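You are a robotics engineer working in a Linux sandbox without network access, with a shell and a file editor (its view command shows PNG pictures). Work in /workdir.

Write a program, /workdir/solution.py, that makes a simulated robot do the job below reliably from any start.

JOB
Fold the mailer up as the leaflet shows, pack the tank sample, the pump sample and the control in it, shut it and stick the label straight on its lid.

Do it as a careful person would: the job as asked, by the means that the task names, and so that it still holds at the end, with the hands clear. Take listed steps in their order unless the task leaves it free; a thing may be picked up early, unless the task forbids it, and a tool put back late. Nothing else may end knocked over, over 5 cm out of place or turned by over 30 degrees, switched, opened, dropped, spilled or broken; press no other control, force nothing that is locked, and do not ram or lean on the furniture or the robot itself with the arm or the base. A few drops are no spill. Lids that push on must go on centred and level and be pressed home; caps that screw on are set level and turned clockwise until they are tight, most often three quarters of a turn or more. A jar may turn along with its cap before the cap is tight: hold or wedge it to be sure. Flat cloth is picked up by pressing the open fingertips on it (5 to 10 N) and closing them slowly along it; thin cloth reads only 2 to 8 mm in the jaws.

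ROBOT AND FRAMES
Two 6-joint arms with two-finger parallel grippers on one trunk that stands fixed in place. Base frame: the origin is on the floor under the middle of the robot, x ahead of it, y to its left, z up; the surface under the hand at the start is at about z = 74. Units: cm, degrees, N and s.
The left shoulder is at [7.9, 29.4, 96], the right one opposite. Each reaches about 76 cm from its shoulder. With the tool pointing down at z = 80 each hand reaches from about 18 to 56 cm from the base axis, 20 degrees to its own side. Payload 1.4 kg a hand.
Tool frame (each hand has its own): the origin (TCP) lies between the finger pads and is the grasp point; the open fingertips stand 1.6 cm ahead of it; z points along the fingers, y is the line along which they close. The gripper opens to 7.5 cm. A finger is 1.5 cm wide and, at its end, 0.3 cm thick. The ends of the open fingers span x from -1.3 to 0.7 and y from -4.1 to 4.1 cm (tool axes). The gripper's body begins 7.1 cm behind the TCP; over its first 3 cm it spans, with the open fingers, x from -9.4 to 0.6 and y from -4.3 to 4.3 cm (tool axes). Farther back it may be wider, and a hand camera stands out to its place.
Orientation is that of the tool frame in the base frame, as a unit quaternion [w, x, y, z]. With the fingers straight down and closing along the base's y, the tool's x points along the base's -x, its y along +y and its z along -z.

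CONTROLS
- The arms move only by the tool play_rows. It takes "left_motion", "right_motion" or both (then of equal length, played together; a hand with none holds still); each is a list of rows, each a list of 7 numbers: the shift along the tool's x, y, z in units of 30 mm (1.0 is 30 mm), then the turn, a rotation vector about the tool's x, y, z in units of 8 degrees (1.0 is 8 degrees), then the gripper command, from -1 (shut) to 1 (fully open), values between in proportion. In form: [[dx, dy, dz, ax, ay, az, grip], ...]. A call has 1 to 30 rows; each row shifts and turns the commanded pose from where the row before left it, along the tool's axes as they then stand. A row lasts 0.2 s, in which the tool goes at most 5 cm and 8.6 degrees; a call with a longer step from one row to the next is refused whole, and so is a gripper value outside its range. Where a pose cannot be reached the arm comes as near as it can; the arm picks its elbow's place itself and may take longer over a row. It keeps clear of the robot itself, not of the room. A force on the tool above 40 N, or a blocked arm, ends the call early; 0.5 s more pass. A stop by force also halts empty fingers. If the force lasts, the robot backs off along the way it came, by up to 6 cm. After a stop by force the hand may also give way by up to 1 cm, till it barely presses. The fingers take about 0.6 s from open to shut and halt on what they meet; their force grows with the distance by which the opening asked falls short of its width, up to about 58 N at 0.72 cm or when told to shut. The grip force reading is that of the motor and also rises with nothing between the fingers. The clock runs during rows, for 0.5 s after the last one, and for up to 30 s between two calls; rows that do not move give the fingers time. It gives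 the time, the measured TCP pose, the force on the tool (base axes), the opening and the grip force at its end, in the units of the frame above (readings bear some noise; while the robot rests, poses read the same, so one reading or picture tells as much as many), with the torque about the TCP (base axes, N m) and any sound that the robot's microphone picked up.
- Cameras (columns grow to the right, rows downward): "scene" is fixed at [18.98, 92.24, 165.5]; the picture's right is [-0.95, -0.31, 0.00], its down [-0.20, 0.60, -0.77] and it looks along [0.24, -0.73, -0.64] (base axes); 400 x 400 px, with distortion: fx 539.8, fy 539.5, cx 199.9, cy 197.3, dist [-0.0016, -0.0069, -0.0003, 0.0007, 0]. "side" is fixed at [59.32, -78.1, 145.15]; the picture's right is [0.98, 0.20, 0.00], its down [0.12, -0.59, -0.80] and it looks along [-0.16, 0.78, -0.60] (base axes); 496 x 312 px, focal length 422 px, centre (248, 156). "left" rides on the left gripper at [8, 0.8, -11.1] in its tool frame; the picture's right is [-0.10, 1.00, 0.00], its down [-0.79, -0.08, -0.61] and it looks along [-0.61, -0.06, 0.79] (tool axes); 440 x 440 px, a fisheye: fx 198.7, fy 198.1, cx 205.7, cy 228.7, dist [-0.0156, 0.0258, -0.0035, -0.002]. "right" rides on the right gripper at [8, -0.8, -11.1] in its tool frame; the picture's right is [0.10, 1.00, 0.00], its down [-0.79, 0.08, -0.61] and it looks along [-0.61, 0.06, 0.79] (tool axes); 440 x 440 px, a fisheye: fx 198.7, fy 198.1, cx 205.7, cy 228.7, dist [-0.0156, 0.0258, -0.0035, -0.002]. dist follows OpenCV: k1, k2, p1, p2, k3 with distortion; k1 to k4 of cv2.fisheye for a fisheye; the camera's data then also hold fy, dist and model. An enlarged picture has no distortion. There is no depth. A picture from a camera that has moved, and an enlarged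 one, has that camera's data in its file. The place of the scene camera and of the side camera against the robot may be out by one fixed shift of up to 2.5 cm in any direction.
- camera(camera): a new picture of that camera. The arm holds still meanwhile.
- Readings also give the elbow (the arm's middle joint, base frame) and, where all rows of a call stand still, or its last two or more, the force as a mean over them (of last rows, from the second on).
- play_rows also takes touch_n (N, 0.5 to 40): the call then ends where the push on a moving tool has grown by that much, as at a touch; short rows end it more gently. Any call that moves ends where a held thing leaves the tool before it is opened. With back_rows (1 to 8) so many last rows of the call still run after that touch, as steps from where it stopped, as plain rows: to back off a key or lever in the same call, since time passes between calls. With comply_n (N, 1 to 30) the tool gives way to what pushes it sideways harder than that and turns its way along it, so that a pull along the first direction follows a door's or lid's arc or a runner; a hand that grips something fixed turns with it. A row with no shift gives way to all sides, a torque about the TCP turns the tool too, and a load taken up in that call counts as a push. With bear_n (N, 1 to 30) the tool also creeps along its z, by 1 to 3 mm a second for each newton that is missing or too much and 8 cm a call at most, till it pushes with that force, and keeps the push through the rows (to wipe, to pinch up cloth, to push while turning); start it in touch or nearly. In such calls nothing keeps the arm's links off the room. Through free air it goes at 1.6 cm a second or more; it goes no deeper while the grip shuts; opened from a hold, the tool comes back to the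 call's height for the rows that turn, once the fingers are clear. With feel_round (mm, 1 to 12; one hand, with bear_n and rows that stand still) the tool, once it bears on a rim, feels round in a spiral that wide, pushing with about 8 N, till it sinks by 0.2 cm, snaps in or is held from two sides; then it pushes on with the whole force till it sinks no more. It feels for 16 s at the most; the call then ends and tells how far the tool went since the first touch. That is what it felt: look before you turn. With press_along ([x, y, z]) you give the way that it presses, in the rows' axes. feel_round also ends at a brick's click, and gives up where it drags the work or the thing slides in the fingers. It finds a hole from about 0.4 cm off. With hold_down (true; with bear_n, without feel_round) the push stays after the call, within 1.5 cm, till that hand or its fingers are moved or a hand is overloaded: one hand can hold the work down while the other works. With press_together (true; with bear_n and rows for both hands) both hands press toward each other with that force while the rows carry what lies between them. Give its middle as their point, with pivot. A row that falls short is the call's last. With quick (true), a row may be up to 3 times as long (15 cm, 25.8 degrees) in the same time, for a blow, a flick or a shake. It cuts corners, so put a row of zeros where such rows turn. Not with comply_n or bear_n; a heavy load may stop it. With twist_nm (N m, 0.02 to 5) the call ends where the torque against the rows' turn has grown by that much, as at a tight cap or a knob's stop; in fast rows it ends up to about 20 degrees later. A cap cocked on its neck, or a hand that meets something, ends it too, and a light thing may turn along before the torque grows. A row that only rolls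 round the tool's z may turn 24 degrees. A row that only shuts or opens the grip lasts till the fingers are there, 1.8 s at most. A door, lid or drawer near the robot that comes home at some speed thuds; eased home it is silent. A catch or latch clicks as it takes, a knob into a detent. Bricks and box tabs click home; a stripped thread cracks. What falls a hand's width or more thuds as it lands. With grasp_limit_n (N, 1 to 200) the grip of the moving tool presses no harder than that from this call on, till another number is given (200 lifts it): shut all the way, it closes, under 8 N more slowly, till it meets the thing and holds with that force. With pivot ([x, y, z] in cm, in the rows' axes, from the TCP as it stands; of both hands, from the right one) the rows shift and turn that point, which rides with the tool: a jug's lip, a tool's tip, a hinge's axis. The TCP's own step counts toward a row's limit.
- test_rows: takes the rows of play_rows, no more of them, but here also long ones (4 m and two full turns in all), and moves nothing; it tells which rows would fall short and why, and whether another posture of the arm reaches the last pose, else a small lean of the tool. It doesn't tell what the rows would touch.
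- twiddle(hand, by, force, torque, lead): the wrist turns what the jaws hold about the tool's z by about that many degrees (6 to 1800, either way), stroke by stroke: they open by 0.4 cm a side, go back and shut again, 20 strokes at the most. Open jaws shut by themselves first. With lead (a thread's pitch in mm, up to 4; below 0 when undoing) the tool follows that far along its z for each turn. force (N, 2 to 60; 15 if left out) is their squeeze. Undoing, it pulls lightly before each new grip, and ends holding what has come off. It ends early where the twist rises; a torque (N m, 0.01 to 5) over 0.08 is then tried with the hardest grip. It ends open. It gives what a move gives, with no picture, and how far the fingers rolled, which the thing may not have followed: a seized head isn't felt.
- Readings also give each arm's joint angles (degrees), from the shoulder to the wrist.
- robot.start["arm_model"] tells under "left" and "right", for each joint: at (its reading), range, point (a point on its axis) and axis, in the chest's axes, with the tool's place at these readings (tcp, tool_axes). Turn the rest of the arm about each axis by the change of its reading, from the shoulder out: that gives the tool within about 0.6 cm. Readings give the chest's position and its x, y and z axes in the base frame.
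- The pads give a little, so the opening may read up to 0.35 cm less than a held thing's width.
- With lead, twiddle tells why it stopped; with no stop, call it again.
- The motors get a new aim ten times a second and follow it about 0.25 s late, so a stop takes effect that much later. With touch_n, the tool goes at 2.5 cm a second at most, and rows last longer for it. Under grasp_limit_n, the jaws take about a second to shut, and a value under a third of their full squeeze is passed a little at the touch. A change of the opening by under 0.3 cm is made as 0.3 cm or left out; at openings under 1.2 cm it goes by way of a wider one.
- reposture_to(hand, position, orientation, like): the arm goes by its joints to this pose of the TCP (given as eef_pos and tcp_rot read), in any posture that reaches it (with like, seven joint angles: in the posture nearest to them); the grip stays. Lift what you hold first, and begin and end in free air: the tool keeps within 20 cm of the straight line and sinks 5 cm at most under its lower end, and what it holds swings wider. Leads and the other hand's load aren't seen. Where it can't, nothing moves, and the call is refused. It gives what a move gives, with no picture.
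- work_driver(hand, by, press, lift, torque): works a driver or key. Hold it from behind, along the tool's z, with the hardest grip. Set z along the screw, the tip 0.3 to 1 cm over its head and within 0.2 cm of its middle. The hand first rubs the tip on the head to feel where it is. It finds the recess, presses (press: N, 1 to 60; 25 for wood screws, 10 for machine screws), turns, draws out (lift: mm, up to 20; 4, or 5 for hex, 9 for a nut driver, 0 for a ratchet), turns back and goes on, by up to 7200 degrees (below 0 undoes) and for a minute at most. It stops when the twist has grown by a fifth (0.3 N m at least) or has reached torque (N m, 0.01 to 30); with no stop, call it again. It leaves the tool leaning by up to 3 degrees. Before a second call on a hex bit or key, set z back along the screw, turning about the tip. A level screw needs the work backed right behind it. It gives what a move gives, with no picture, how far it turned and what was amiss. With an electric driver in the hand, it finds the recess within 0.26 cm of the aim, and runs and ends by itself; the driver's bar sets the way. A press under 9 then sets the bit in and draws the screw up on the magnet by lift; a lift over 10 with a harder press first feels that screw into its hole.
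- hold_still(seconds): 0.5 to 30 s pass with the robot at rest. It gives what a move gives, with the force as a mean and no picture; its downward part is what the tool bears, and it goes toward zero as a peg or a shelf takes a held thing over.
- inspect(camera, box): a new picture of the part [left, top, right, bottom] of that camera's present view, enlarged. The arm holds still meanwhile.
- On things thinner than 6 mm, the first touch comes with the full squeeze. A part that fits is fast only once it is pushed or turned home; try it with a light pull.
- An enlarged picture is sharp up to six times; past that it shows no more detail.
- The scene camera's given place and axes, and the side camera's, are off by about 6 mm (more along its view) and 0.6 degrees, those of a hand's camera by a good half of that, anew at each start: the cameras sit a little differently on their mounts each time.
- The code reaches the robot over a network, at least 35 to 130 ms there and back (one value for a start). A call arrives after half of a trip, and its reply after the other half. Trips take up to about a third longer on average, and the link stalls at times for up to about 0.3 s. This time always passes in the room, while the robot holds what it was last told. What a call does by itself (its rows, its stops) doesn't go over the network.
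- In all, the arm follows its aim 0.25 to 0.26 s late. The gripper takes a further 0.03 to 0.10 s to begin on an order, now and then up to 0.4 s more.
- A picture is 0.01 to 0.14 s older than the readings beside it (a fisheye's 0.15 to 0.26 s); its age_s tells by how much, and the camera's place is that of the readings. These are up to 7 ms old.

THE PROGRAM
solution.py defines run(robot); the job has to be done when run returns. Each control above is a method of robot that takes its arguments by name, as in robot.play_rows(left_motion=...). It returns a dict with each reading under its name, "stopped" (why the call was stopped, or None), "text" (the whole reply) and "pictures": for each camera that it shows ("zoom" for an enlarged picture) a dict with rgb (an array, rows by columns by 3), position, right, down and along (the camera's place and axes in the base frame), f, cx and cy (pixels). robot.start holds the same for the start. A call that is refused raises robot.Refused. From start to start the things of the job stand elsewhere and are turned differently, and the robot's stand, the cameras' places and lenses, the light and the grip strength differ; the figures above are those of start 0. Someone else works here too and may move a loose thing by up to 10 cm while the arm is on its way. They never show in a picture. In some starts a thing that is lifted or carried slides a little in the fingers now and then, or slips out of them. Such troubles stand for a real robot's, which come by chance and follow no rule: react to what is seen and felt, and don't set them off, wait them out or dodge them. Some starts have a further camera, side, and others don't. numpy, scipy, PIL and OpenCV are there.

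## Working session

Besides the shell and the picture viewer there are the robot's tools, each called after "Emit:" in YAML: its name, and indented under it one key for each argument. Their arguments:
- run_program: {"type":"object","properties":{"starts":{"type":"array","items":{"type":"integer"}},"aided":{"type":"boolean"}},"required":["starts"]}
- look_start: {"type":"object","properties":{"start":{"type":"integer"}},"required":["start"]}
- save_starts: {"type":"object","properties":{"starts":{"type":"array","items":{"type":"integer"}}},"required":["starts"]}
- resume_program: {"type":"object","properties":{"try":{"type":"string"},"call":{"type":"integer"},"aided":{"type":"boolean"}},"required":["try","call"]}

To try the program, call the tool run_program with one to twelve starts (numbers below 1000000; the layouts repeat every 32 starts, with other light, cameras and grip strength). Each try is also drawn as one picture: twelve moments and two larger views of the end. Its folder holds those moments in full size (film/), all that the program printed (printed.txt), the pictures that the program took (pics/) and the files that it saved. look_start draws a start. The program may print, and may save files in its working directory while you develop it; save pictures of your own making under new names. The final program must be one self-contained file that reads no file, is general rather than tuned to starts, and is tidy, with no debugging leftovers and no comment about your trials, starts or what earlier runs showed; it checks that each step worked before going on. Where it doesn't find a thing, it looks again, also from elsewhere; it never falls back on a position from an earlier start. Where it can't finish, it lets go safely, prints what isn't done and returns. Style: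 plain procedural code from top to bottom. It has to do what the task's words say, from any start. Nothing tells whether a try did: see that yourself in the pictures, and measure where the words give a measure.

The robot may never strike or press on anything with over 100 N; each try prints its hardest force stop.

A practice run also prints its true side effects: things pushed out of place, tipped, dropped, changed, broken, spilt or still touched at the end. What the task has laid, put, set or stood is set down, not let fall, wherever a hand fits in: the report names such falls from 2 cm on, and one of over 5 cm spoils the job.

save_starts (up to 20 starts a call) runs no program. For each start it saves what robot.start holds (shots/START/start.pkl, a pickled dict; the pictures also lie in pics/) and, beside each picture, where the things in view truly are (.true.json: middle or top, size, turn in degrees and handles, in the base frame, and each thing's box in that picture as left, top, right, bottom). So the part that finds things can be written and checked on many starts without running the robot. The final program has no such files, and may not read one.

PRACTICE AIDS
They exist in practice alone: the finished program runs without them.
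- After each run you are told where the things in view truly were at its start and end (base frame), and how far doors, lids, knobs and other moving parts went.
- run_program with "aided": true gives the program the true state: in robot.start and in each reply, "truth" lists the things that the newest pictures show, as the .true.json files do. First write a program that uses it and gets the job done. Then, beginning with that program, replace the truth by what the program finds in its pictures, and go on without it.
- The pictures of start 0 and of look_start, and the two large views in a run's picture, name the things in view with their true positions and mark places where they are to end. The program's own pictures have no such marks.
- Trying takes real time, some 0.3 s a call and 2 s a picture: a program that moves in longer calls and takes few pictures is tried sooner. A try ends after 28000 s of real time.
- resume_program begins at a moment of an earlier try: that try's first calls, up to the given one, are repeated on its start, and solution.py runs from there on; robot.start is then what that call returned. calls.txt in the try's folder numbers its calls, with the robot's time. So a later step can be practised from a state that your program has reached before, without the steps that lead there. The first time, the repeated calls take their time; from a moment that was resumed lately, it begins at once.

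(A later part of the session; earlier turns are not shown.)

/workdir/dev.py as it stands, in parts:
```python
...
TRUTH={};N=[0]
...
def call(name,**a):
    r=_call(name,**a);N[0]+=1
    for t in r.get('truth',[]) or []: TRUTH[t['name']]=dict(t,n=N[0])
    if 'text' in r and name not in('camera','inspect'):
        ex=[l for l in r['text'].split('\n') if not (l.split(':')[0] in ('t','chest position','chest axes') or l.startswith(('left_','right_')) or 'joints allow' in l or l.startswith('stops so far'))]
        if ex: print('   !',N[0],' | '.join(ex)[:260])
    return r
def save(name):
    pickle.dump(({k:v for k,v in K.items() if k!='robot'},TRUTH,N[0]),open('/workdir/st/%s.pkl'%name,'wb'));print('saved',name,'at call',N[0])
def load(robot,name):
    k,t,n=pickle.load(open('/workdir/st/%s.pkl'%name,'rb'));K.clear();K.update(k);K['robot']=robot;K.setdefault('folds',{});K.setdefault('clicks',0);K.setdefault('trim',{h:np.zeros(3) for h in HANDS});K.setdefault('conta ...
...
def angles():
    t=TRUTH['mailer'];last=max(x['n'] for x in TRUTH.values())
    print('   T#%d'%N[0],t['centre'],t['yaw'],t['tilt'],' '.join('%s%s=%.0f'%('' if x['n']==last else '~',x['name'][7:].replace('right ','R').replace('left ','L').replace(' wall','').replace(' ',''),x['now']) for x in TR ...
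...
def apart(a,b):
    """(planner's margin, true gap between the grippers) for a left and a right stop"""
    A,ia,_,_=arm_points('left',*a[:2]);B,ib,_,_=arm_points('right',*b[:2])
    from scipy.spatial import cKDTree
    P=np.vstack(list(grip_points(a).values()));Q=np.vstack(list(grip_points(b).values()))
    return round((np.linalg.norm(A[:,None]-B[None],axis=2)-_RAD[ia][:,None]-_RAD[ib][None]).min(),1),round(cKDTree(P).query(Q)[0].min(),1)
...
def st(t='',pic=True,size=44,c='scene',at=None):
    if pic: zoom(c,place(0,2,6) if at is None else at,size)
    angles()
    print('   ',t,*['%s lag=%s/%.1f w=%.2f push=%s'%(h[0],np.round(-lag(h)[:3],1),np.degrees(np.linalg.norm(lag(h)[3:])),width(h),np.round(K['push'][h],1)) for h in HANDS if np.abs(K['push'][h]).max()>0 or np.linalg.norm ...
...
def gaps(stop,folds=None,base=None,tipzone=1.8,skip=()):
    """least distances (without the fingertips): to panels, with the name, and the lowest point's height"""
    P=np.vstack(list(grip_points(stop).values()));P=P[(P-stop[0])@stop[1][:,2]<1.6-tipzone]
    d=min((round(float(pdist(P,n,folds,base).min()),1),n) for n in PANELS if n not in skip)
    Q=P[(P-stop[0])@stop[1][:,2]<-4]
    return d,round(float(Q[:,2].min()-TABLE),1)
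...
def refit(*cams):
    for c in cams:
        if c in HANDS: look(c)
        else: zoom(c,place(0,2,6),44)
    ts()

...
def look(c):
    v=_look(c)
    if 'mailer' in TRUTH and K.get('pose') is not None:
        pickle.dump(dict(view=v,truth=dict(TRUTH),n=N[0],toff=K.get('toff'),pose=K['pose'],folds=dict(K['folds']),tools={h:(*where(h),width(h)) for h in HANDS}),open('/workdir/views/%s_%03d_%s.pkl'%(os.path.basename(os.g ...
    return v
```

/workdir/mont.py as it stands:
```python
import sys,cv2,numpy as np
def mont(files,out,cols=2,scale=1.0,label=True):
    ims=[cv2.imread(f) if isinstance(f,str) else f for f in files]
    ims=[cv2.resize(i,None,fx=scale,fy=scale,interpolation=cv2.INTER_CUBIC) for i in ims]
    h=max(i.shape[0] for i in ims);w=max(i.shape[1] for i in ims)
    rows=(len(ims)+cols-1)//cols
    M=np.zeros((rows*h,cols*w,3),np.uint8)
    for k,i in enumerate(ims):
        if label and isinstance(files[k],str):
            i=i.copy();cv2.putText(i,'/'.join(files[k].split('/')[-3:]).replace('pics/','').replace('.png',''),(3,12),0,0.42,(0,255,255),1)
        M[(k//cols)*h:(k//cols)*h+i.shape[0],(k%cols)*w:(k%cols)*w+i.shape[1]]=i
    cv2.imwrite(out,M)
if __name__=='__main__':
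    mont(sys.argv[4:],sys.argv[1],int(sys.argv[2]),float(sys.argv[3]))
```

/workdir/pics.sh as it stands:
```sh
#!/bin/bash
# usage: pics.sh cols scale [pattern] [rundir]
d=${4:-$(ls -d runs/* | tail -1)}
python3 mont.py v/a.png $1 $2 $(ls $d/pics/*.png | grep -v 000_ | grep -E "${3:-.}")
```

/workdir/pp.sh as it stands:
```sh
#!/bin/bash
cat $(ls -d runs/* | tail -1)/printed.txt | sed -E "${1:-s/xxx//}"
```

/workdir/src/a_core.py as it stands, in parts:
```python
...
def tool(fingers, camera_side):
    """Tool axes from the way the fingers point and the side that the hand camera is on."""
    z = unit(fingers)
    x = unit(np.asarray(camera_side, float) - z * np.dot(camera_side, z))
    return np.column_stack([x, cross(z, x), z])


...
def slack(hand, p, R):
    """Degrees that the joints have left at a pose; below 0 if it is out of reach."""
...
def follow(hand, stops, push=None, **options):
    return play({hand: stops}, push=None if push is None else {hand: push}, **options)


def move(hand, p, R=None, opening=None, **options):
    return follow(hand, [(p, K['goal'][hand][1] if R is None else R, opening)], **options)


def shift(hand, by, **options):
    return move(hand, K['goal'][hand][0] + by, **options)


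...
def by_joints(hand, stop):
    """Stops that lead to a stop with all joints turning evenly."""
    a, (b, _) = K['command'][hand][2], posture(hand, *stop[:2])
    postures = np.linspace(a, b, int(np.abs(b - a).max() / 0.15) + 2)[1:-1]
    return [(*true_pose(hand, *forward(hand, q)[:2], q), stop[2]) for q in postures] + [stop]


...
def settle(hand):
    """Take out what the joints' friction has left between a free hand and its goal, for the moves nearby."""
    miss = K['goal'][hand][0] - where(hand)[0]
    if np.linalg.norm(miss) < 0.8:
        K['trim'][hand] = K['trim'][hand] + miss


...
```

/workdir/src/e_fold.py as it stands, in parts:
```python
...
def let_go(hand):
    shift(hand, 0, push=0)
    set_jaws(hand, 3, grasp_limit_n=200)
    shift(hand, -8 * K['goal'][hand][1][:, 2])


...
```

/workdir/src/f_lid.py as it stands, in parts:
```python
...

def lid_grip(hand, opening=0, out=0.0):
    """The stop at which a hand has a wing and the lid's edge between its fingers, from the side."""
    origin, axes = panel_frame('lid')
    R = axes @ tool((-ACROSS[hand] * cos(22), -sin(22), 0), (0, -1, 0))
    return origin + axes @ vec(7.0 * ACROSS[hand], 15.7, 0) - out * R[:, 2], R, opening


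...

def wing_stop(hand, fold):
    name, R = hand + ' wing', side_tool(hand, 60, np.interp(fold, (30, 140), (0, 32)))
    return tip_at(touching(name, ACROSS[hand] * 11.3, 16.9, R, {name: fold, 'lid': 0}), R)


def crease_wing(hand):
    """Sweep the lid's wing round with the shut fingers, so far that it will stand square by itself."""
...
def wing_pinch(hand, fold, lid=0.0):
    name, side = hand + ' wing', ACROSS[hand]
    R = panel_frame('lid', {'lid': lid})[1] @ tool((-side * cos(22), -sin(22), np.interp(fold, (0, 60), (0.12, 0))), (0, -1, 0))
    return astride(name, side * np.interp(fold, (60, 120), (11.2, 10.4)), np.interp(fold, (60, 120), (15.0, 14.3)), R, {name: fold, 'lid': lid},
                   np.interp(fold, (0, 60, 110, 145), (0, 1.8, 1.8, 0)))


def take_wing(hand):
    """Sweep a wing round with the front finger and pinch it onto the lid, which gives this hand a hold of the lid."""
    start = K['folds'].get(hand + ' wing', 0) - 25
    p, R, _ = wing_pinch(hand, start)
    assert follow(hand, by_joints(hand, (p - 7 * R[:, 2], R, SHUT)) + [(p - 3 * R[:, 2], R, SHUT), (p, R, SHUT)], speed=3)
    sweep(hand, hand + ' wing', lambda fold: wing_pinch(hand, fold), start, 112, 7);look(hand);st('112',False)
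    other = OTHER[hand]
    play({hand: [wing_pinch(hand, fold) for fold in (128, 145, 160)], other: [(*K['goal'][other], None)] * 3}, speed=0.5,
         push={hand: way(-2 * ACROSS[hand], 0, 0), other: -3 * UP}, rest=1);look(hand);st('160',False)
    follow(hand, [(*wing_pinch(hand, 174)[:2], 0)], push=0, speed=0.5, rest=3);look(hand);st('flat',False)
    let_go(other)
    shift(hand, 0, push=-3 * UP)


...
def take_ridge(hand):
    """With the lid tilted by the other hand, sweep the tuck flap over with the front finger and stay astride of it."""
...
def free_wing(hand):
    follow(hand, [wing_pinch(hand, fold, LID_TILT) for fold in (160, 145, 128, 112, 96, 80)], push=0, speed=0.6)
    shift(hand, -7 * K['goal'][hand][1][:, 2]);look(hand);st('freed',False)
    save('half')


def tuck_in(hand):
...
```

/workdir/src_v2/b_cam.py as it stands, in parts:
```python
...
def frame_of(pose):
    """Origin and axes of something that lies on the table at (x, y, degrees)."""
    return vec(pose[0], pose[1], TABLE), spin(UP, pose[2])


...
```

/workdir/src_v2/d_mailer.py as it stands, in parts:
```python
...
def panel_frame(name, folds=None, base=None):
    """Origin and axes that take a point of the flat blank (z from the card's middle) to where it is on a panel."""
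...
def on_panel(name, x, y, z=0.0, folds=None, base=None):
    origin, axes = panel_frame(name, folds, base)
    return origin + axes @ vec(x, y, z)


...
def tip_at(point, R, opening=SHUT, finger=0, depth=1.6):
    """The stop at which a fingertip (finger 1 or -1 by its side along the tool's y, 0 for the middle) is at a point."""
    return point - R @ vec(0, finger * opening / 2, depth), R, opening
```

Emit:
resume_program:
  try: "089_start29"
  call: 226
  aided: true

```text
start 29: the program ran to its end; ended at 464 s after 95 calls; force stops 0; side effects: none; picture: runs/095_start29/film.png
truly, at the start (base frame, cm): mailer middle [39.6, -6.9, 74.1], turned -90.0 degrees; tank sample middle [58.1, 24.5, 75.7], turned -67.0 degrees; mailer inside top [40.0, -6.9, 74.3], turned -90.0 degrees; pump sample middle [47.1, 17.0, 75.7], turned -46.0 degrees; control middle [58.3, 9.7, 75.7], turned 124.0 degrees; label middle [48.1, -35.8, 81.5], turned -74.0 degrees; mailer right outer wall middle [39.6, -18.6, 74.1], turned to -0.0 degrees (shut 90.0, open 0.0); mailer right front ear middle [31.7, -17.6, 74.1], turned to -0.0 degrees (shut 90.0, open 0.0); mailer right wall top middle [39.6, -21.9, 74.1], turned to -0.0 degrees (shut 90.0, open 0.0); red lead middle [38.4, 56.0, 74.2]; mailer right inner wall middle [39.6, -25.0, 74.1], turned to -0.0 degrees (shut 90.0, open 0.0); white lead middle [38.4, 44.0, 74.2]; mailer front wall middle [31.6, -6.9, 74.1], turned to 0.0 degrees (shut 90.0, open 0.0); mailer right back ear middle [47.5, -17.6, 74.1], turned to 0.0 degrees (shut 90.0, open 0.0); mailer back wall middle [47.7, -6.9, 74.1], turned to -0.0 degrees (shut 90.0, open 0.0); red plug middle [50.4, 53.8, 74.6], turned -90.0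 degrees
truly, at the end (base frame, cm): mailer middle [40.6, -2.2, 74.2], turned -91.0 degrees; tank sample middle [58.1, 24.5, 75.7], turned -67.0 degrees; mailer inside top [41.0, -2.2, 74.3], turned -91.0 degrees; pump sample middle [43.1, 25.4, 75.7], turned -37.0 degrees; control middle [54.8, 19.6, 75.7], turned 60.0 degrees; label middle [48.1, -35.8, 81.5], turned -74.0 degrees; mailer tuck flap middle [35.3, -2.1, 87.1], turned to 1.5 degrees (shut 90.0, open 0.0); mailer left wall top middle [40.7, 6.4, 80.0], turned to 80.2 degrees (shut 90.0, open 0.0); mailer left lid wing middle [40.4, 5.1, 81.1], turned to 103.2 degrees (shut 90.0, open 0.0); mailer left outer wall middle [40.7, 6.7, 77.1], turned to 89.6 degrees (shut 90.0, open 0.0); mailer left inner wall middle [40.7, 6.0, 77.2], turned to 99.0 degrees (shut 90.0, open 0.0); mailer lid middle [41.5, -2.2, 82.8], turned to 53.8 degrees (shut 90.0, open 0.0); mailer front wall middle [35.4, -2.1, 77.0], turned to 89.7 degrees (shut 90.0, open 0.0); mailer right lid wing middle [41.4, -12.0, 82.9], turned to -2.9 degrees (shut 90.0, open 0.0); mailer right wall top middle [40.5, -10.7, 79.9], turned to 95.0 degrees (shut 90.0, open 0.0); mailer right front ear middle [37.6, -10.6, 76.9], turned to 89.4 degrees (shut 90.0, open 0.0)
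truly, parts that move: mailer right outer wall turns from 90 (shut) to 0 (open) degrees: -0 at the start, -0 to 89.6 on the way, 89.5 at the end; mailer right front ear turns from 90 (shut) to 0 (open) degrees: -0 at the start, -0 to 89.4 on the way, 89.4 at the end; mailer right wall top turns from 90 (shut) to 0 (open) degrees: -0 at the start, -0 to 95.2 on the way, 95 at the end; mailer right inner wall turns from 90 (shut) to 0 (open) degrees: -0 at the start, -0 to 98.8 on the way, 84.2 at the end; mailer front wall turns from 90 (shut) to 0 (open) degrees: 0 at the start, 0 to 89.7 on the way, 89.7 at the end; mailer right back ear turns from 90 (shut) to 0 (open) degrees: 0 at the start, 0 to 0 on the way, 0 at the end; mailer back wall turns from 90 (shut) to 0 (open) degrees: -0 at the start, -0 to 91.3 on the way, 91.2 at the end; mailer right lid wing turns from 90 (shut) to 0 (open) degrees: -0.2 at the start, -25 to 49.6 on the way, -2.9 at the end
-1.5 -5 0 0 0] r lag=[0.5 0.5 1.9]/2.6 w=3.10 push=[1.3 2.1 -8.7 0 -0.1 0]
saved astride at call 291
   T#294 [41.1, -1.8, 74.1] -90.0 0 lid=54 Rlidwing=1 Llidwing=103 tuckflap=1
    freed l lag=[0 -0.2 0.5]/1.0 w=5.02 push=[0 0 0 0 0 0] r lag=[-0.7 0.2 -0.5]/1.7 w=3.10 push=[1.3 2.1 -8.7 0 -0.1 0]
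saved half at call 294
   T#296 [41.6, -2.3, 74.2] -90.0 0 lid=67 Rlidwing=-10 Llidwing=103 tuckflap=1
    38 l lag=[0 -0.2 0.5]/1.2 w=5.02 push=[0 0 0 0 0 0] r lag=[-0.4 -0.4 -1.5]/2.5 w=3.10 push=[1.8 0.9 -7.2 0 -0.2 0.1]
   T#298 [41.6, -2.3, 74.2] -90.0 0 lid=67 Rlidwing=-10 Llidwing=103 tuckflap=1
    46 l lag=[0 -0.2 0.5]/1.2 w=5.02 push=[0 0 0 0 0 0] r lag=[0.1 -0.4 -0.3]/1.1 w=3.10 push=[-0.3 -0.2 -2.3 0 -0.4 -0.1]
   T#300 [41.6, -2.3, 74.2] -90.0 0 lid=73 Rlidwing=-14 Llidwing=103 tuckflap=1
    54 l lag=[0 -0.2 0.5]/1.2 w=5.02 push=[0 0 0 0 0 0] r lag=[0.1 -0.2 0]/1.1 w=3.07 push=[-0.9 0.2 -1.6 0 -0.4 -0.1]
   T#302 [41.6, -2.1, 74.2] -90.0 0 lid=78 Rlidwing=-19 Llidwing=103 tuckflap=1
    61 l lag=[0 -0.2 0.5]/1.2 w=5.02 push=[0 0 0 0 0 0] r lag=[0.1 0 0.1]/0.7 w=3.07 push=[-1 0 -2.1 0.3 -0.4 -0.1]
   T#304 [41.6, -1.9, 74.2] -90.0 0 lid=82 Rlidwing=-21 Llidwing=103 tuckflap=1
    67 l lag=[0 -0.2 0.5]/1.2 w=5.02 push=[0 0 0 0 0 0] r lag=[0.1 0.1 0.4]/1.1 w=3.07 push=[-0.8 -0.5 -1.9 0.3 -0.2 0.1]
   T#306 [41.6, -1.9, 74.2] -90.0 0 lid=88 Rlidwing=-25 Llidwing=103 tuckflap=1
    72 l lag=[0 -0.2 0.5]/1.1 w=5.02 push=[0 0 0 0 0 0] r lag=[0.1 0.2 0.3]/0.8 w=3.07 push=[0.2 0.5 -3.2 0.2 -0.2 0.1]
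   T#308 [41.6, -1.9, 74.2] -90.0 0 lid=88 Rlidwing=-25 Llidwing=103 tuckflap=1
    72 l lag=[0 -0.2 0.5]/1.1 w=5.02 push=[0 0 0 0 0 0] r lag=[0.1 0.2 0.2]/0.7 w=3.07 push=[0.5 1.1 -4.1 0.1 -0.3 0]
18.345093578744972 3.07299697724344
   T#310 [40.0, -2.5, 75.3] -90.0 13 lid=88 Rlidwing=-25 Llidwing=103
    76 l lag=[0 -0.2 0.6]/1.1 w=5.02 push=[0 0 0 0 0 0] r lag=[-0.2 -0.4 -0.8]/1.3 w=5.51 push=[0 0 -6 0 0 0]
   T#312 [40.1, -2.5, 75.3] -90.0 13 lid=88 Rlidwing=-25 Llidwing=103 tuckflap=3
    90 l lag=[0 -0.2 0.6]/1.1 w=5.02 push=[0 0 0 0 0 0] r lag=[0 -0.3 0.7]/0.9 w=5.51 push=[0 0 -10 0 0 0]
   T#314 [40.1, -2.4, 75.3] -90.0 13 lid=88 Rlidwing=-25 Llidwing=103 tuckflap=4
    pressed l lag=[0 -0.2 0.6]/1.2 w=5.02 push=[0 0 0 0 0 0] r lag=[0 -0.2 0.3]/0.6 w=5.51 push=[0 0 -15 0 0 0]
   T#319 [40.6, -2.2, 74.2] -91.0 0 lid=54 Rlidwing=-3 Llidwing=103 tuckflap=2
   T#321 [40.6, -2.2, 74.2] -91.0 0 lid=54 Rlidwing=-3 Llidwing=103 tuckflap=2
saved shut at call 321
```

```bash
cd /workdir; ./pp.sh | head -56 | cut -c1-190; ./pics.sh 4 0.8 . runs/095_start29; python3 mont.py v/a.png 4 0.8 $(ls runs/095_start29/pics/*.png | head -12)
```

```text
   T#230 [41.3, 1.4, 74.2] -89.0 0 lid=1 Llidwing=-1
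    sw -8 [0.1 -0.6 1.5] [0.2 -0.2 0.1] [0 0.3 0.3]
    sw 10 [-0.5 -0.5 0.8] [0.1 0.3 0.2] [-0.1 0.2 0.3]
    sw 26 [-0.5 -1.2 0.6] [0 0.4 0.1] [0.1 0.2 0.3]
    sw 41 [-0.3 -3.1 1.2] [-0.3 0.5 0.2] [0.1 0.2 0.2]
    sw 54 [1.6 -4.4 1.6] [0.3 -0.4 -0.1] [0.1 0.2 0.2]
    sw 72 [1.8 -3 1.5] [0.4 -0.7 -0.1] [0.1 0.3 0.3]
    sw 90 [1 -1.4 1.3] [0.1 -0.3 0.2] [0.1 0.4 0.3]
    sw 108 [2.1 1.4 0.4] [-0.3 0.2 0.2] [-0.2 0.1 0.3]
    sw 112 [3.2 1.7 -0.7] [0.1 0 0.1] [-0.2 0 0.3]
   T#241 [41.1, 1.4, 74.2] -89.0 0 Llidwing=116
    112 l lag=[0 -0.1 0.1]/0.4 w=4.75 push=[1.7 -3.2 -0.7 0 0 0] r lag=[0 0.2 0.3]/0.9 w=0.20 push=[-1.2 2.3 -3 0 0 0.2]
   T#243 [41.2, 1.4, 74.2] -89.0 0 Llidwing=157
    160 l lag=[-0.1 0.5 -0.2]/0.8 w=1.29 push=[0 -2 0 0 0 0] r lag=[0.1 0 0.3]/0.4 w=0.20 push=[0 0 -3 0 0 0]
   T#245 [41.2, 1.3, 74.2] -89.0 1 Llidwing=172
    flat l lag=[-0.1 0.7 -0.2]/1.1 w=0.59 push=[0 0 0 0 0 0] r lag=[0.2 0 0.3]/0.4 w=0.20 push=[0 0 -3 0 0 0]
   T#250 [41.4, 0.7, 74.3] -87.0 1 Rlidwing=1 Llidwing=172
saved pinched at call 250
   ! 251 stopped in row 6 (right hand): the held thing left the tool; the commanded pose is now the measured one
    sw -6 [-1 0.5 0.7] [-0.3 0 0] [-0.2 -0.3 -0.3]
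    sw 12 [0.6 -0.8 0.8] [-0.1 0.2 0.1] [-0.3 -0.2 -0.2]
    sw 30 [0.7 -2.1 0.7] [0 0.2 0] [-0.4 0 -0.2]
    sw 48 [-0.2 -2.8 1.3] [0.2 0.4 0.1] [-0.5 -0.1 -0.3]
    sw 62 [-1.8 -4 1.6] [0.2 0.3 0.1] [-0.5 0 -0.2]
    sw 79 [-3.9 -3.5 1.7] [0.1 0.6 0.1] [-0.3 -0.2 -0.2]
    sw 97 [-4.9 -4.3 2.5] [0.1 0.5 0.3] [-0.3 -0.2 -0.3]
    sw 115 [-5.8 -3.4 2.1] [0.5 1.2 0.4] [-0.5 -0.2 -0.2]
    sw 133 [-6.3 -2.7 1.6] [1.2 1.9 0.6] [-0.7 -0.1 -0.2]
    sw 151 [-6.9 -1.2 0.3] [1.7 2.3 0.7] [-0.8 -0.1 -0.2]
    sw 155 [-6.9 -0.8 -1.1] [1.8 2.3 0.7] [-0.9 -0.1 -0.2]
   T#266 [41.3, 1.3, 74.3] -89.0 1 Rlidwing=50 Llidwing=172
    wing l lag=[-0.1 0.9 -0.2]/1.9 w=0.49 push=[0.8 -4.8 -3 0 0 0.2] r lag=[2.4 -1.7 0.6]/6.6 w=0.00 push=[-1.1 6.8 -1.1 0 0.1 0]
   T#269 [40.4, -0.4, 74.3] -87.0 1 lid=-2 Rlidwing=26 Llidwing=172
saved winged at call 269
   T#271 [40.9, -1.5, 74.6] -83.0 2 lid=24 Rlidwing=24 Llidwing=172
    tilted l lag=[0 0.4 0]/2.9 w=0.43 push=[0 0 -5 0 0 0] r lag=[-0.1 -0.1 -0.5]/1.0 w=0.00 push=[0 0 0 0 0 0]
    sw -4 [0.2 0.1 0.2] [0 0.6 0.2] [-0.4 0 0]
    sw 8 [-0.6 -1.3 0.1] [0 0.5 0.3] [-0.3 -0.3 -0.2]
    sw 21 [-0.6 -1.7 -0.8] [-0.1 0.5 0.6] [-0.3 -0.4 -0.2]
    sw 29 [-0.4 -1.4 -2.5] [-0.1 0.6 0.7] [-0.2 -0.5 -0.3]
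    sw 37 [-0.3 -1.6 -4.3] [-0.1 0.4 0.4] [-0.1 -0.6 -0.3]
    sw 50 [-0.8 -1.3 -5.3] [-0.1 0.7 0.8] [-0.1 -0.6 -0.4]
    sw 59 [-1.4 -1.1 -7.4] [-0.3 1 0.8] [-0.1 -0.6 -0.4]
    sw 67 [-0.8 -1.4 -8.6] [-0.5 1.2 0.8] [-0.1 -0.7 -0.4]
    sw 79 [0.3 -1.3 -8.9] [-0.5 1.5 0.6] [-0.1 -0.6 -0.4]
    sw 97 [1.5 -1.6 -8.7] [-0.4 1 1.3] [-0.2 -0.6 -0.4]
    sw 111 [1.2 0.5 -8.9] [-0.3 0.7 1.7] [-0.1 -0.7 -0.4]
    sw 118 [-0.1 1.5 -8.9] [-0.3 0.5 1.9] [-0.1 -0.7 -0.4]
    sw 118 [-1 1.5 -8.8] [-0.4 0.5 1.9] [0.1 -0.7 -0.4]
    sw 118 [-1.4 1.6 -8.8] [-0.4 0.5 1.9] [0.1 -0.8 -0.4]
    sw 118 [-1.8 1.5 -8.7] [-0.4 0.5 1.9] [0.1 -0.8 -0.4]
    sw 118 [-1.9 1.4 -8.7] [-0.4 0.5 1.9] [0.1 -0.8 -0.4]
    sw 118 [-2 1.4 -8.7] [-0.5 0.5 1.9] [0.1 -0.8 -0.4]
    sw 118 [-2 1.4 -8.7] [-0.4 0.5 1.9] [0.1 -0.8 -0.4]
   T#291 [39.6, -1.6, 74.1] -87.0 0 lid=31 Rlidwing=16 Llidwing=172 tuckflap=2
    118 l lag=[-0.8 -0.2 -0.4]/1.2 w=0.49 push=[-0.9 -1.5 -5 0 0 0] r lag=[0.5 0.5 1.9]/2.6 w=3.10 push=[1.3 2.1 -8.7 0 -0.1 0]
```

View /workdir/v/a.png

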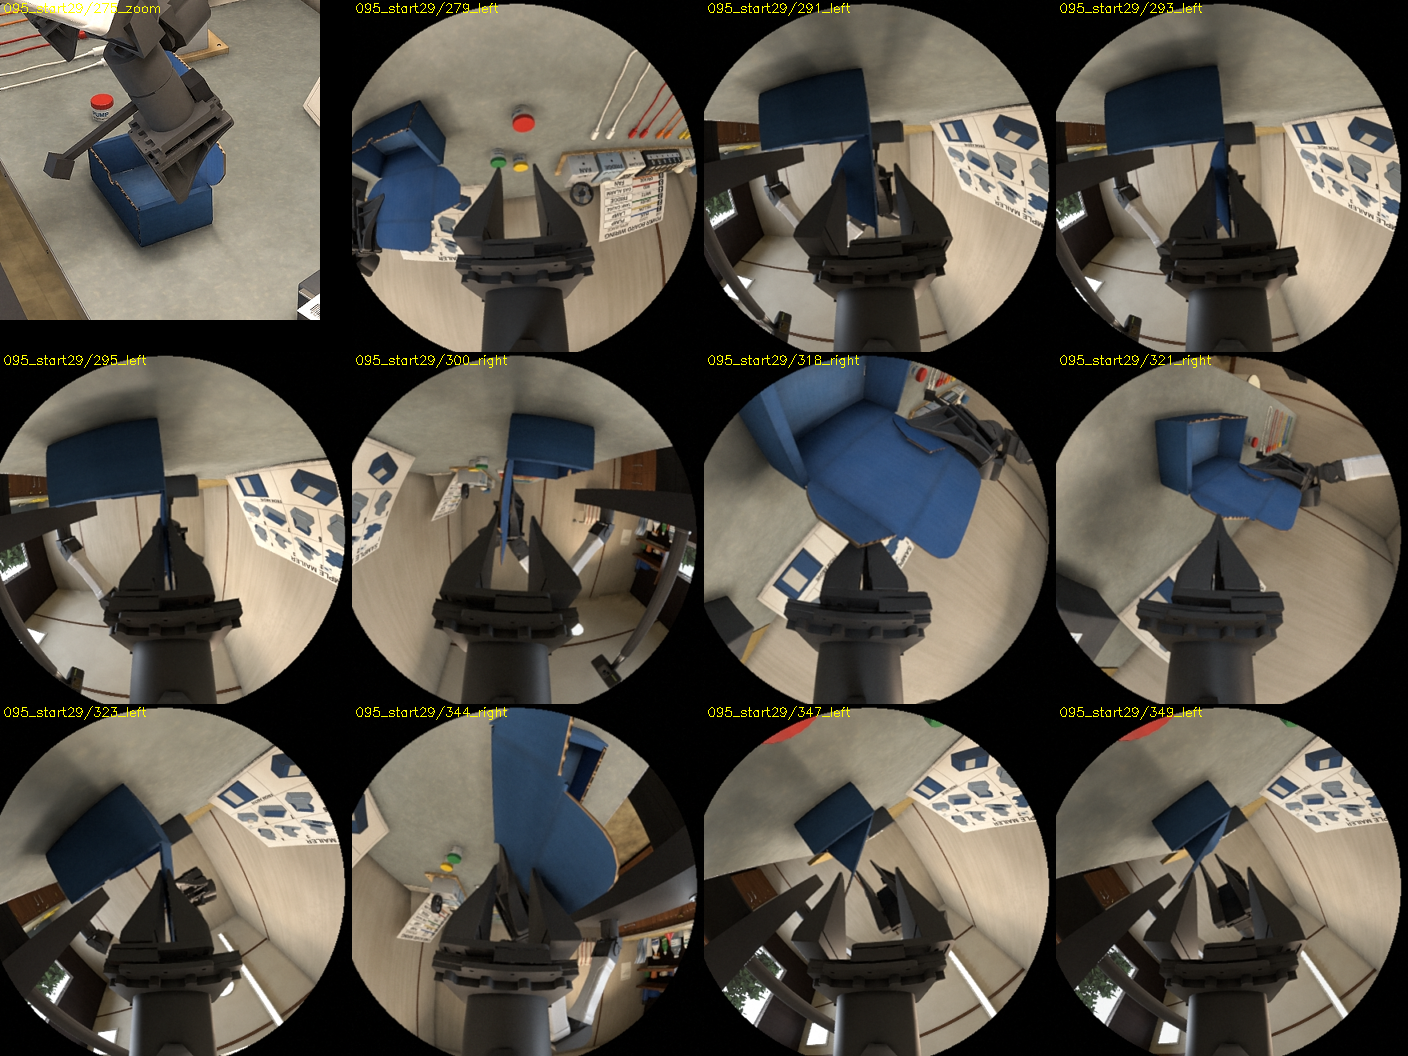

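```bash
cd /workdir; python3 - <<'E'
s=open('src/f_lid.py').read()
a=s.index("def lid_grip(");b=s.index("def wing_stop(")
s=s[:a]+'''def lid_grips(hand, opening):
    """Stops that bring the fingers in from the side, over the flat tuck flap and down onto the lid."""
    origin, axes = panel_frame('lid')
    R = axes @ tool((-ACROSS[hand] * sin(30), -cos(30), 0), (ACROSS[hand], 0, 0))
    return [tip_at(origin + axes @ vec(x * ACROSS[hand], y, 0), R, opening) for x, y in ((15, 22), (11, 22), (4, 21.6), (-0.5, 19.2))]


def hold_lid(hand):
    stops = lid_grips(hand, 4.5)
    assert follow(hand, by_joints(hand, stops[0]) + stops[1:2], speed=3)
    assert follow(hand, stops[2:], speed=1.5, rest=1)
    settle(hand)
    assert follow(hand, [stops[-1], (*stops[-1][:2], 0)], rest=3)


def leave_lid(hand):
    follow(hand, lid_grips(hand, 4.5)[::-1], push=0, speed=2)


'''+s[b:]
s=s.replace("other: -3 * UP}, rest=1);look(hand);st('160'","other: 0}, rest=1);look(hand);st('160'").replace("    let_go(other)\n","    leave_lid(other)\n")
open('src/f_lid.py','w').write(s)
E
cat > t.py <<'E'
from dev import *
load(None,'tray2');K['folds'].update(lid=0,tuck=0)
for px in (39,41,43):
  K['pose'][0]=px
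  for h in HANDS:
    print(px,h,[(round(slack(h,*s[:2]))) for s in lid_grips(h,4.5)])
K['pose'][0]=41
for s in lid_grips('right',4.5): print(gaps(s,{'right wing':91},tipzone=0))
s=lid_grips('right',0.2)[-1]
for f in (-25,0,60,112,174): print(apart(wing_pinch('left',f),s))
s=lid_grips('left',0.2)[-1]
for f in (-25,0,60,112,155): print(apart(s,wing_stop('right',f)))
E
python3 t.py
```

```text
39 left [24, 26, 28, 33]
39 right [31, 33, 36, 40]
41 left [21, 23, 25, 29]
41 right [28, 30, 32, 36]
43 left [17, 19, 20, 23]
43 right [25, 27, 28, 31]
((6.4, 'lid'), 21.6)
((3.4, 'lid'), 21.6)
((2.1, 'tuck'), 21.2)
((0.5, 'tuck'), 18.8)
(np.float64(11.6), np.float64(10.3))
(np.float64(12.0), np.float64(10.7))
(np.float64(10.8), np.float64(9.6))
(np.float64(9.0), np.float64(7.3))
(np.float64(7.8), np.float64(5.5))
(np.float64(10.7), np.float64(9.7))
(np.float64(11.6), np.float64(10.5))
(np.float64(10.7), np.float64(9.5))
(np.float64(7.8), np.float64(6.6))
(np.float64(5.3), np.float64(4.5))
```

```bash
cd /workdir; cat > solution.py <<'E'
import sys; sys.path.insert(0,'/workdir')
from dev import *
def fit(*c):
    refit(*c);K['folds']['lid']=K['folds']['tuck']=0
def run(robot):
    load(robot,'tray2');K['brief']=K['verbose']=True;K['folds'].update(lid=0,tuck=0)
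    hold_lid('left');fit('right')
    crease_wing('right');fit('right')
    assert K['folds']['right wing']>80
    leave_lid('left');fit('left')
    hold_lid('right');fit('left');save('winged')
    take_wing('left');fit('right');save('pinched')
    assert K['folds']['left wing']>150
    take_ridge('right');refit('right')
    assert K['folds']['tuck']>100
    free_wing('left')
    tuck_in('right');refit('left','scene')
    call('hold_still',seconds=10);refit('left')
    save('shut')
E
```

```text
(no output)
```

Emit:
resume_program:
  try: "089_start29"
  call: 226
  aided: true

```text
start 29: the program crashed; ended at 405 s after 45 calls; force stops 0; side effects: lab box lid is still touched; lab box left dust is still touched; picture: runs/096_start29/film.png
truly, at the start (base frame, cm): mailer middle [39.6, -6.9, 74.1], turned -90.0 degrees; tank sample middle [58.1, 24.5, 75.7], turned -67.0 degrees; mailer inside top [40.0, -6.9, 74.3], turned -90.0 degrees; pump sample middle [47.1, 17.0, 75.7], turned -46.0 degrees; control middle [58.3, 9.7, 75.7], turned 124.0 degrees; label middle [48.1, -35.8, 81.5], turned -74.0 degrees; mailer right outer wall middle [39.6, -18.6, 74.1], turned to -0.0 degrees (shut 90.0, open 0.0); mailer right front ear middle [31.7, -17.6, 74.1], turned to -0.0 degrees (shut 90.0, open 0.0); mailer right wall top middle [39.6, -21.9, 74.1], turned to -0.0 degrees (shut 90.0, open 0.0); red lead middle [38.4, 56.0, 74.2]; mailer right inner wall middle [39.6, -25.0, 74.1], turned to -0.0 degrees (shut 90.0, open 0.0); white lead middle [38.4, 44.0, 74.2]; mailer front wall middle [31.6, -6.9, 74.1], turned to 0.0 degrees (shut 90.0, open 0.0); mailer right back ear middle [47.5, -17.6, 74.1], turned to 0.0 degrees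 (shut 90.0, open 0.0); mailer back wall middle [47.7, -6.9, 74.1], turned to -0.0 degrees (shut 90.0, open 0.0); red plug middle [50.4, 53.8, 74.6], turned -90.0 degrees
truly, at the end (base frame, cm): mailer middle [42.5, 1.0, 74.2], turned -87.0 degrees; tank sample middle [58.1, 24.5, 75.7], turned -67.0 degrees; mailer inside top [42.9, 1.0, 74.4], turned -87.0 degrees; pump sample middle [43.1, 25.4, 75.7], turned -37.0 degrees; control middle [54.8, 19.6, 75.7], turned 60.0 degrees; label middle [48.1, -35.8, 81.5], turned -74.0 degrees; mailer left lid wing middle [47.1, 11.0, 85.0], turned to 3.9 degrees (shut 90.0, open 0.0); mailer left wall top middle [42.2, 9.5, 80.1], turned to 80.2 degrees (shut 90.0, open 0.0); mailer lid middle [47.7, 1.2, 84.9], turned to -0.1 degrees (shut 90.0, open 0.0); mailer left inner wall middle [42.1, 9.1, 77.3], turned to 99.0 degrees (shut 90.0, open 0.0); mailer left outer wall middle [42.1, 9.8, 77.1], turned to 89.6 degrees (shut 90.0, open 0.0); mailer back wall middle [47.6, 1.2, 77.1], turned to 90.3 degrees (shut 90.0, open 0.0); mailer right lid wing middle [46.0, -6.9, 85.0], turned to 82.5 degrees (shut 90.0, open 0.0); mailer tuck flap middle [47.8, 1.2, 92.5], turned to -1.5 degrees (shut 90.0, open 0.0); mailer front wall middle [37.3, 0.7, 77.1], turned to 89.5 degrees (shut 90.0, open 0.0); mailer right wall top middle [42.9, -7.5, 80.1], turned to 80.4 degrees (shut 90.0, open 0.0)
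truly, parts that move: mailer right outer wall turns from 90 (shut) to 0 (open) degrees: -0 at the start, -0 to 89.6 on the way, 89.6 at the end; mailer right front ear turns from 90 (shut) to 0 (open) degrees: -0 at the start, -0 to 89.4 on the way, 89.4 at the end; mailer right wall top turns from 90 (shut) to 0 (open) degrees: -0 at the start, -0 to 80.4 on the way, 80.4 at the end; mailer right inner wall turns from 90 (shut) to 0 (open) degrees: -0 at the start, -0 to 98.8 on the way, 98.8 at the end; mailer front wall turns from 90 (shut) to 0 (open) degrees: 0 at the start, 0 to 89.5 on the way, 89.5 at the end; mailer right back ear turns from 90 (shut) to 0 (open) degrees: 0 at the start, 0 to 0 on the way, 0 at the end; mailer back wall turns from 90 (shut) to 0 (open) degrees: -0 at the start, -0 to 90.4 on the way, 90.3 at the end; mailer right lid wing turns from 90 (shut) to 0 (open) degrees: -0.2 at the start, -0.2 to 141.3 on the way, 82.5 at the end
0 [40.9, 1.2, 74.2] -89.0 1 Llidwing=-1
    sw -7 [0 -0.3 -0.9] [-0.1 -0.2 -0.5] [0.1 0.2 0.3]
    sw 11 [0.6 -0.9 0.8] [0 0.4 0.1] [0.1 0.2 0.3]
    sw 26 [0.7 -3 1] [-0.1 0.4 0] [-0.1 0.3 0.3]
    sw 42 [0.1 -4.9 2.1] [0 -0.5 0] [-0.3 0.5 0.3]
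    sw 60 [-2.2 -2.4 1.8] [-0.1 0 0.1] [0.1 0.2 0.3]
    sw 78 [-2 -2.2 1.6] [-0.2 0 0.1] [0 0.2 0.3]
    sw 96 [-2 -2.5 2] [-0.3 -0.2 0.1] [0 0.2 0.3]
    sw 114 [-1.5 -1.8 2.2] [-0.1 -0.1 0.1] [0.1 0.6 0.3]
    sw 132 [-2.1 -1.3 1.7] [-0.1 0.2 0.1] [0.1 0.7 0.3]
    sw 150 [-1.4 -1.9 2] [-0.2 -0.1 0.7] [0 1 0.3]
    sw 155 [-2.4 0.5 -0.9] [0 -0.1 -0.1] [0.1 0.8 0.3]
   T#244 [42.2, 1.2, 74.1] -88.0 0 lid=1 Rlidwing=141 Llidwing=-1
    wing l lag=[0.8 -0.1 0.3]/2.0 w=0.23 push=[-0.3 -1.7 0 0 0 0] r lag=[0 0 -0.2]/0.6 w=0.00 push=[0.5 2.4 -0.9 0.2 -0.2 -0.4]
   T#247 [42.1, 1.3, 74.2] -88.0 0 lid=1 Rlidwing=83 Llidwing=-1
   T#249 [42.1, 1.2, 74.1] -88.0 0 Rlidwing=83 Llidwing=-1
   T#253 [42.5, 1.4, 74.2] -88.0 0 Rlidwing=83 Llidwing=-1 tuckflap=1
saved winged at call 253
    sw -8 [-0.8 -1.2 1] [0.1 -0.2 0] [0 0.4 0.3]
    sw 10 [-1.1 -1.4 1] [0.1 0.3 0.1] [0.1 0.4 0.3]
    sw 27 [-0.9 -2.4 1.1] [0.1 0.5 0.1] [0.1 0.3 0.3]
    sw 42 [-0.8 -4.7 2] [-0.2 0.3 0.1] [0.2 0.1 0.3]
    sw 57 [1.6 -5.7 2.8] [0.5 -1.2 -0.1] [0.2 0.6 0.3]
    sw 75 [1.8 -1.8 1.8] [0.6 -0.4 0.4] [-0.2 1.1 0.4]
    sw 93 [0.4 -0.7 0.8] [0.1 -0.1 0.4] [-0.2 1 0.4]
    sw 111 [1 0.9 -0.3] [-0.2 0.3 0.3] [-0.5 0.3 0.4]
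    sw 112 [1.9 1 -1.6] [0.2 0 0] [-0.5 0.2 0.4]
   T#264 [42.6, 1.7, 74.2] -87.0 0 Rlidwing=83 Llidwing=33
    112 l lag=[0 -0.2 0]/0.4 w=4.72 push=[1 -1.8 -1.6 -0.1 0 0.1] r lag=[0.2 0.5 0.4]/1.5 w=0.23 push=[-0.7 1.3 0 0 0 0.1]
   T#266 [42.6, 1.4, 74.1] -88.0 0 Rlidwing=82 Llidwing=16
    160 l lag=[0 0.2 0.1]/0.4 w=1.39 push=[0.1 -2 0 0 0 0] r lag=[0.3 0.2 0.3]/0.9 w=0.23 push=[0 0 0 0 0 0]
   T#268 [42.5, 1.2, 74.2] -88.0 0 Rlidwing=82 Llidwing=4
    flat l lag=[0.1 0.5 0.1]/0.6 w=0.23 push=[0 0 0 0 0 0] r lag=[0.2 0.1 0.3]/0.6 w=0.23 push=[0 0 0 0 0 0]
   T#271 [42.5, 1.0, 74.2] -87.0 1 Rlidwing=82 Llidwing=4 tuckflap=-2
saved pinched at call 271
Traceback (most recent call last):
  File "solution.py", line 13, in run
    assert K['folds']['left wing']>150
           ^^^^^^^^^^^^^^^^^^^^^^^^^^^
AssertionError
```

```bash
cd /workdir; ./pics.sh 4 0.8
```

```text
(no output)
```

View /workdir/v/a.png

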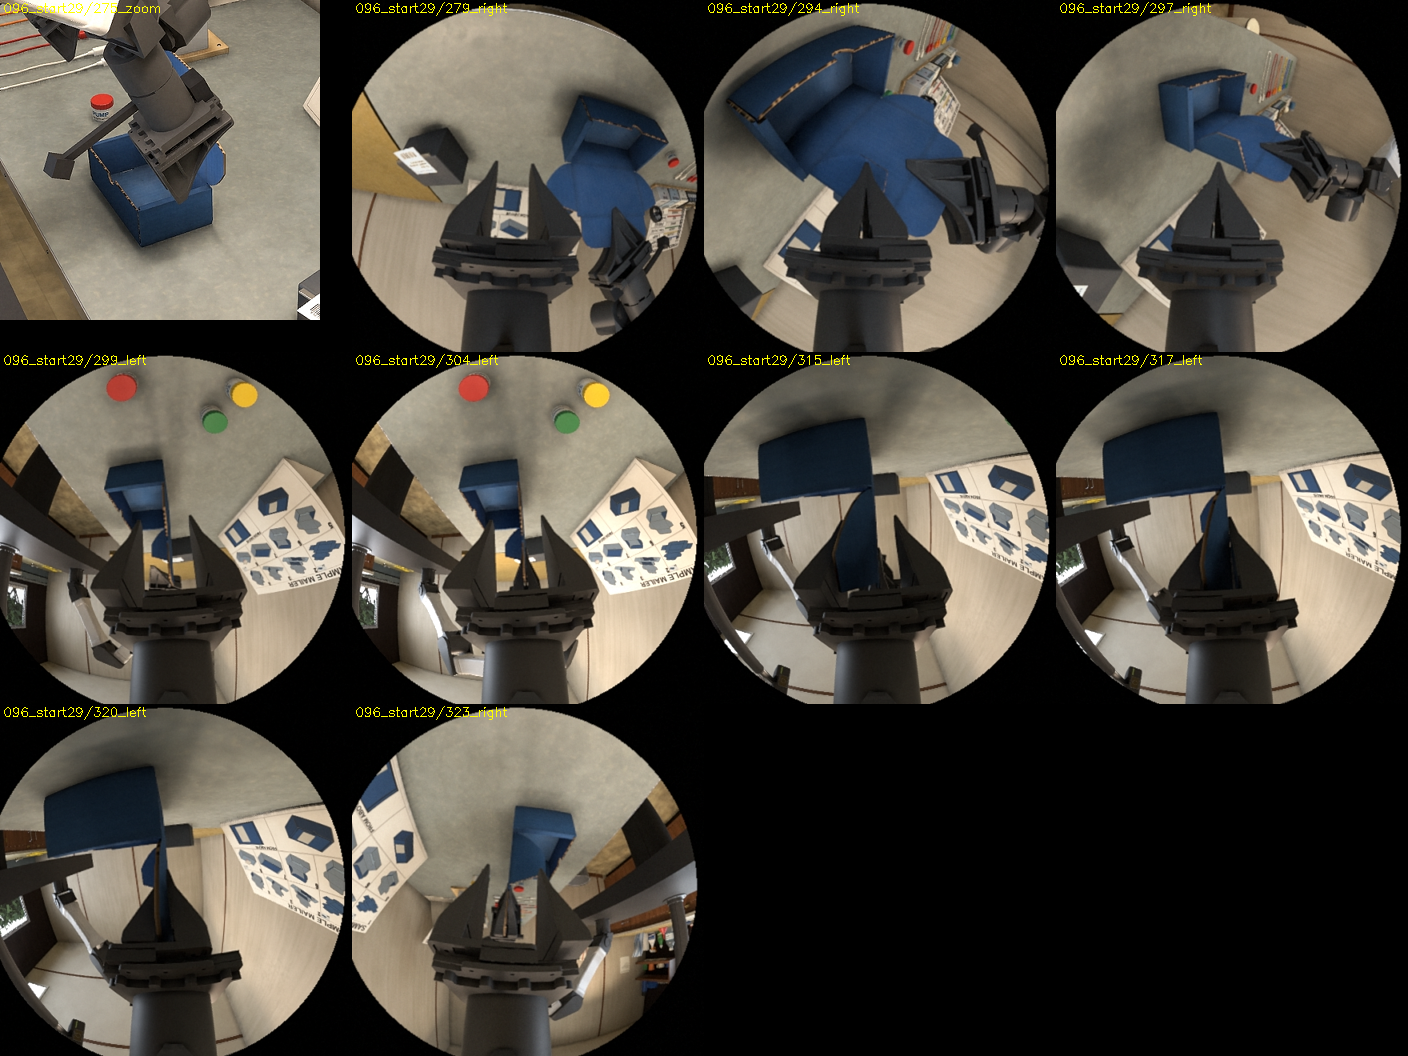

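```bash
cd /workdir; cat > solution.py <<'E'
import sys; sys.path.insert(0,'/workdir')
from dev import *
def run(robot):
    load(robot,'winged');K['brief']=True
    hand='left'
    shift('right',0,push=-6*UP)
    p,R,_=wing_pinch(hand,-22)
    follow(hand, by_joints(hand, (p - 7 * R[:, 2], R, SHUT)) + [(p - 3 * R[:, 2], R, SHUT), (p, R, SHUT)], speed=3)
    p=tip_at(on_panel('lid',-10.6,15.5,-0.35),R)[0]
    M=frame_of(K['pose'])[1]
    for rep in range(2):
        for d in (0,0.8,1.6,2.4,3.2,4,4.8,5.6):
            move(hand,p+way(0,-d,0),R,speed=0.8,rest=1);look(hand)
            t=TRUTH['mailer']
            print(d,'wing',TRUTH['mailer left lid wing']['now'],'box',t['centre'],t['yaw'],t['tilt'],'L',np.round(-lag(hand)[:3]@M,2),'R',np.round(-lag('right')[:3]@M,2),'F',np.round(K['last']['left_wrist_force']@M,1))
            if TRUTH['mailer left lid wing']['now']>55: break
        move(hand,p+way(0,1,0),R,speed=0.8,rest=1);look(hand);angles()
E
```

```text
(no output)
```

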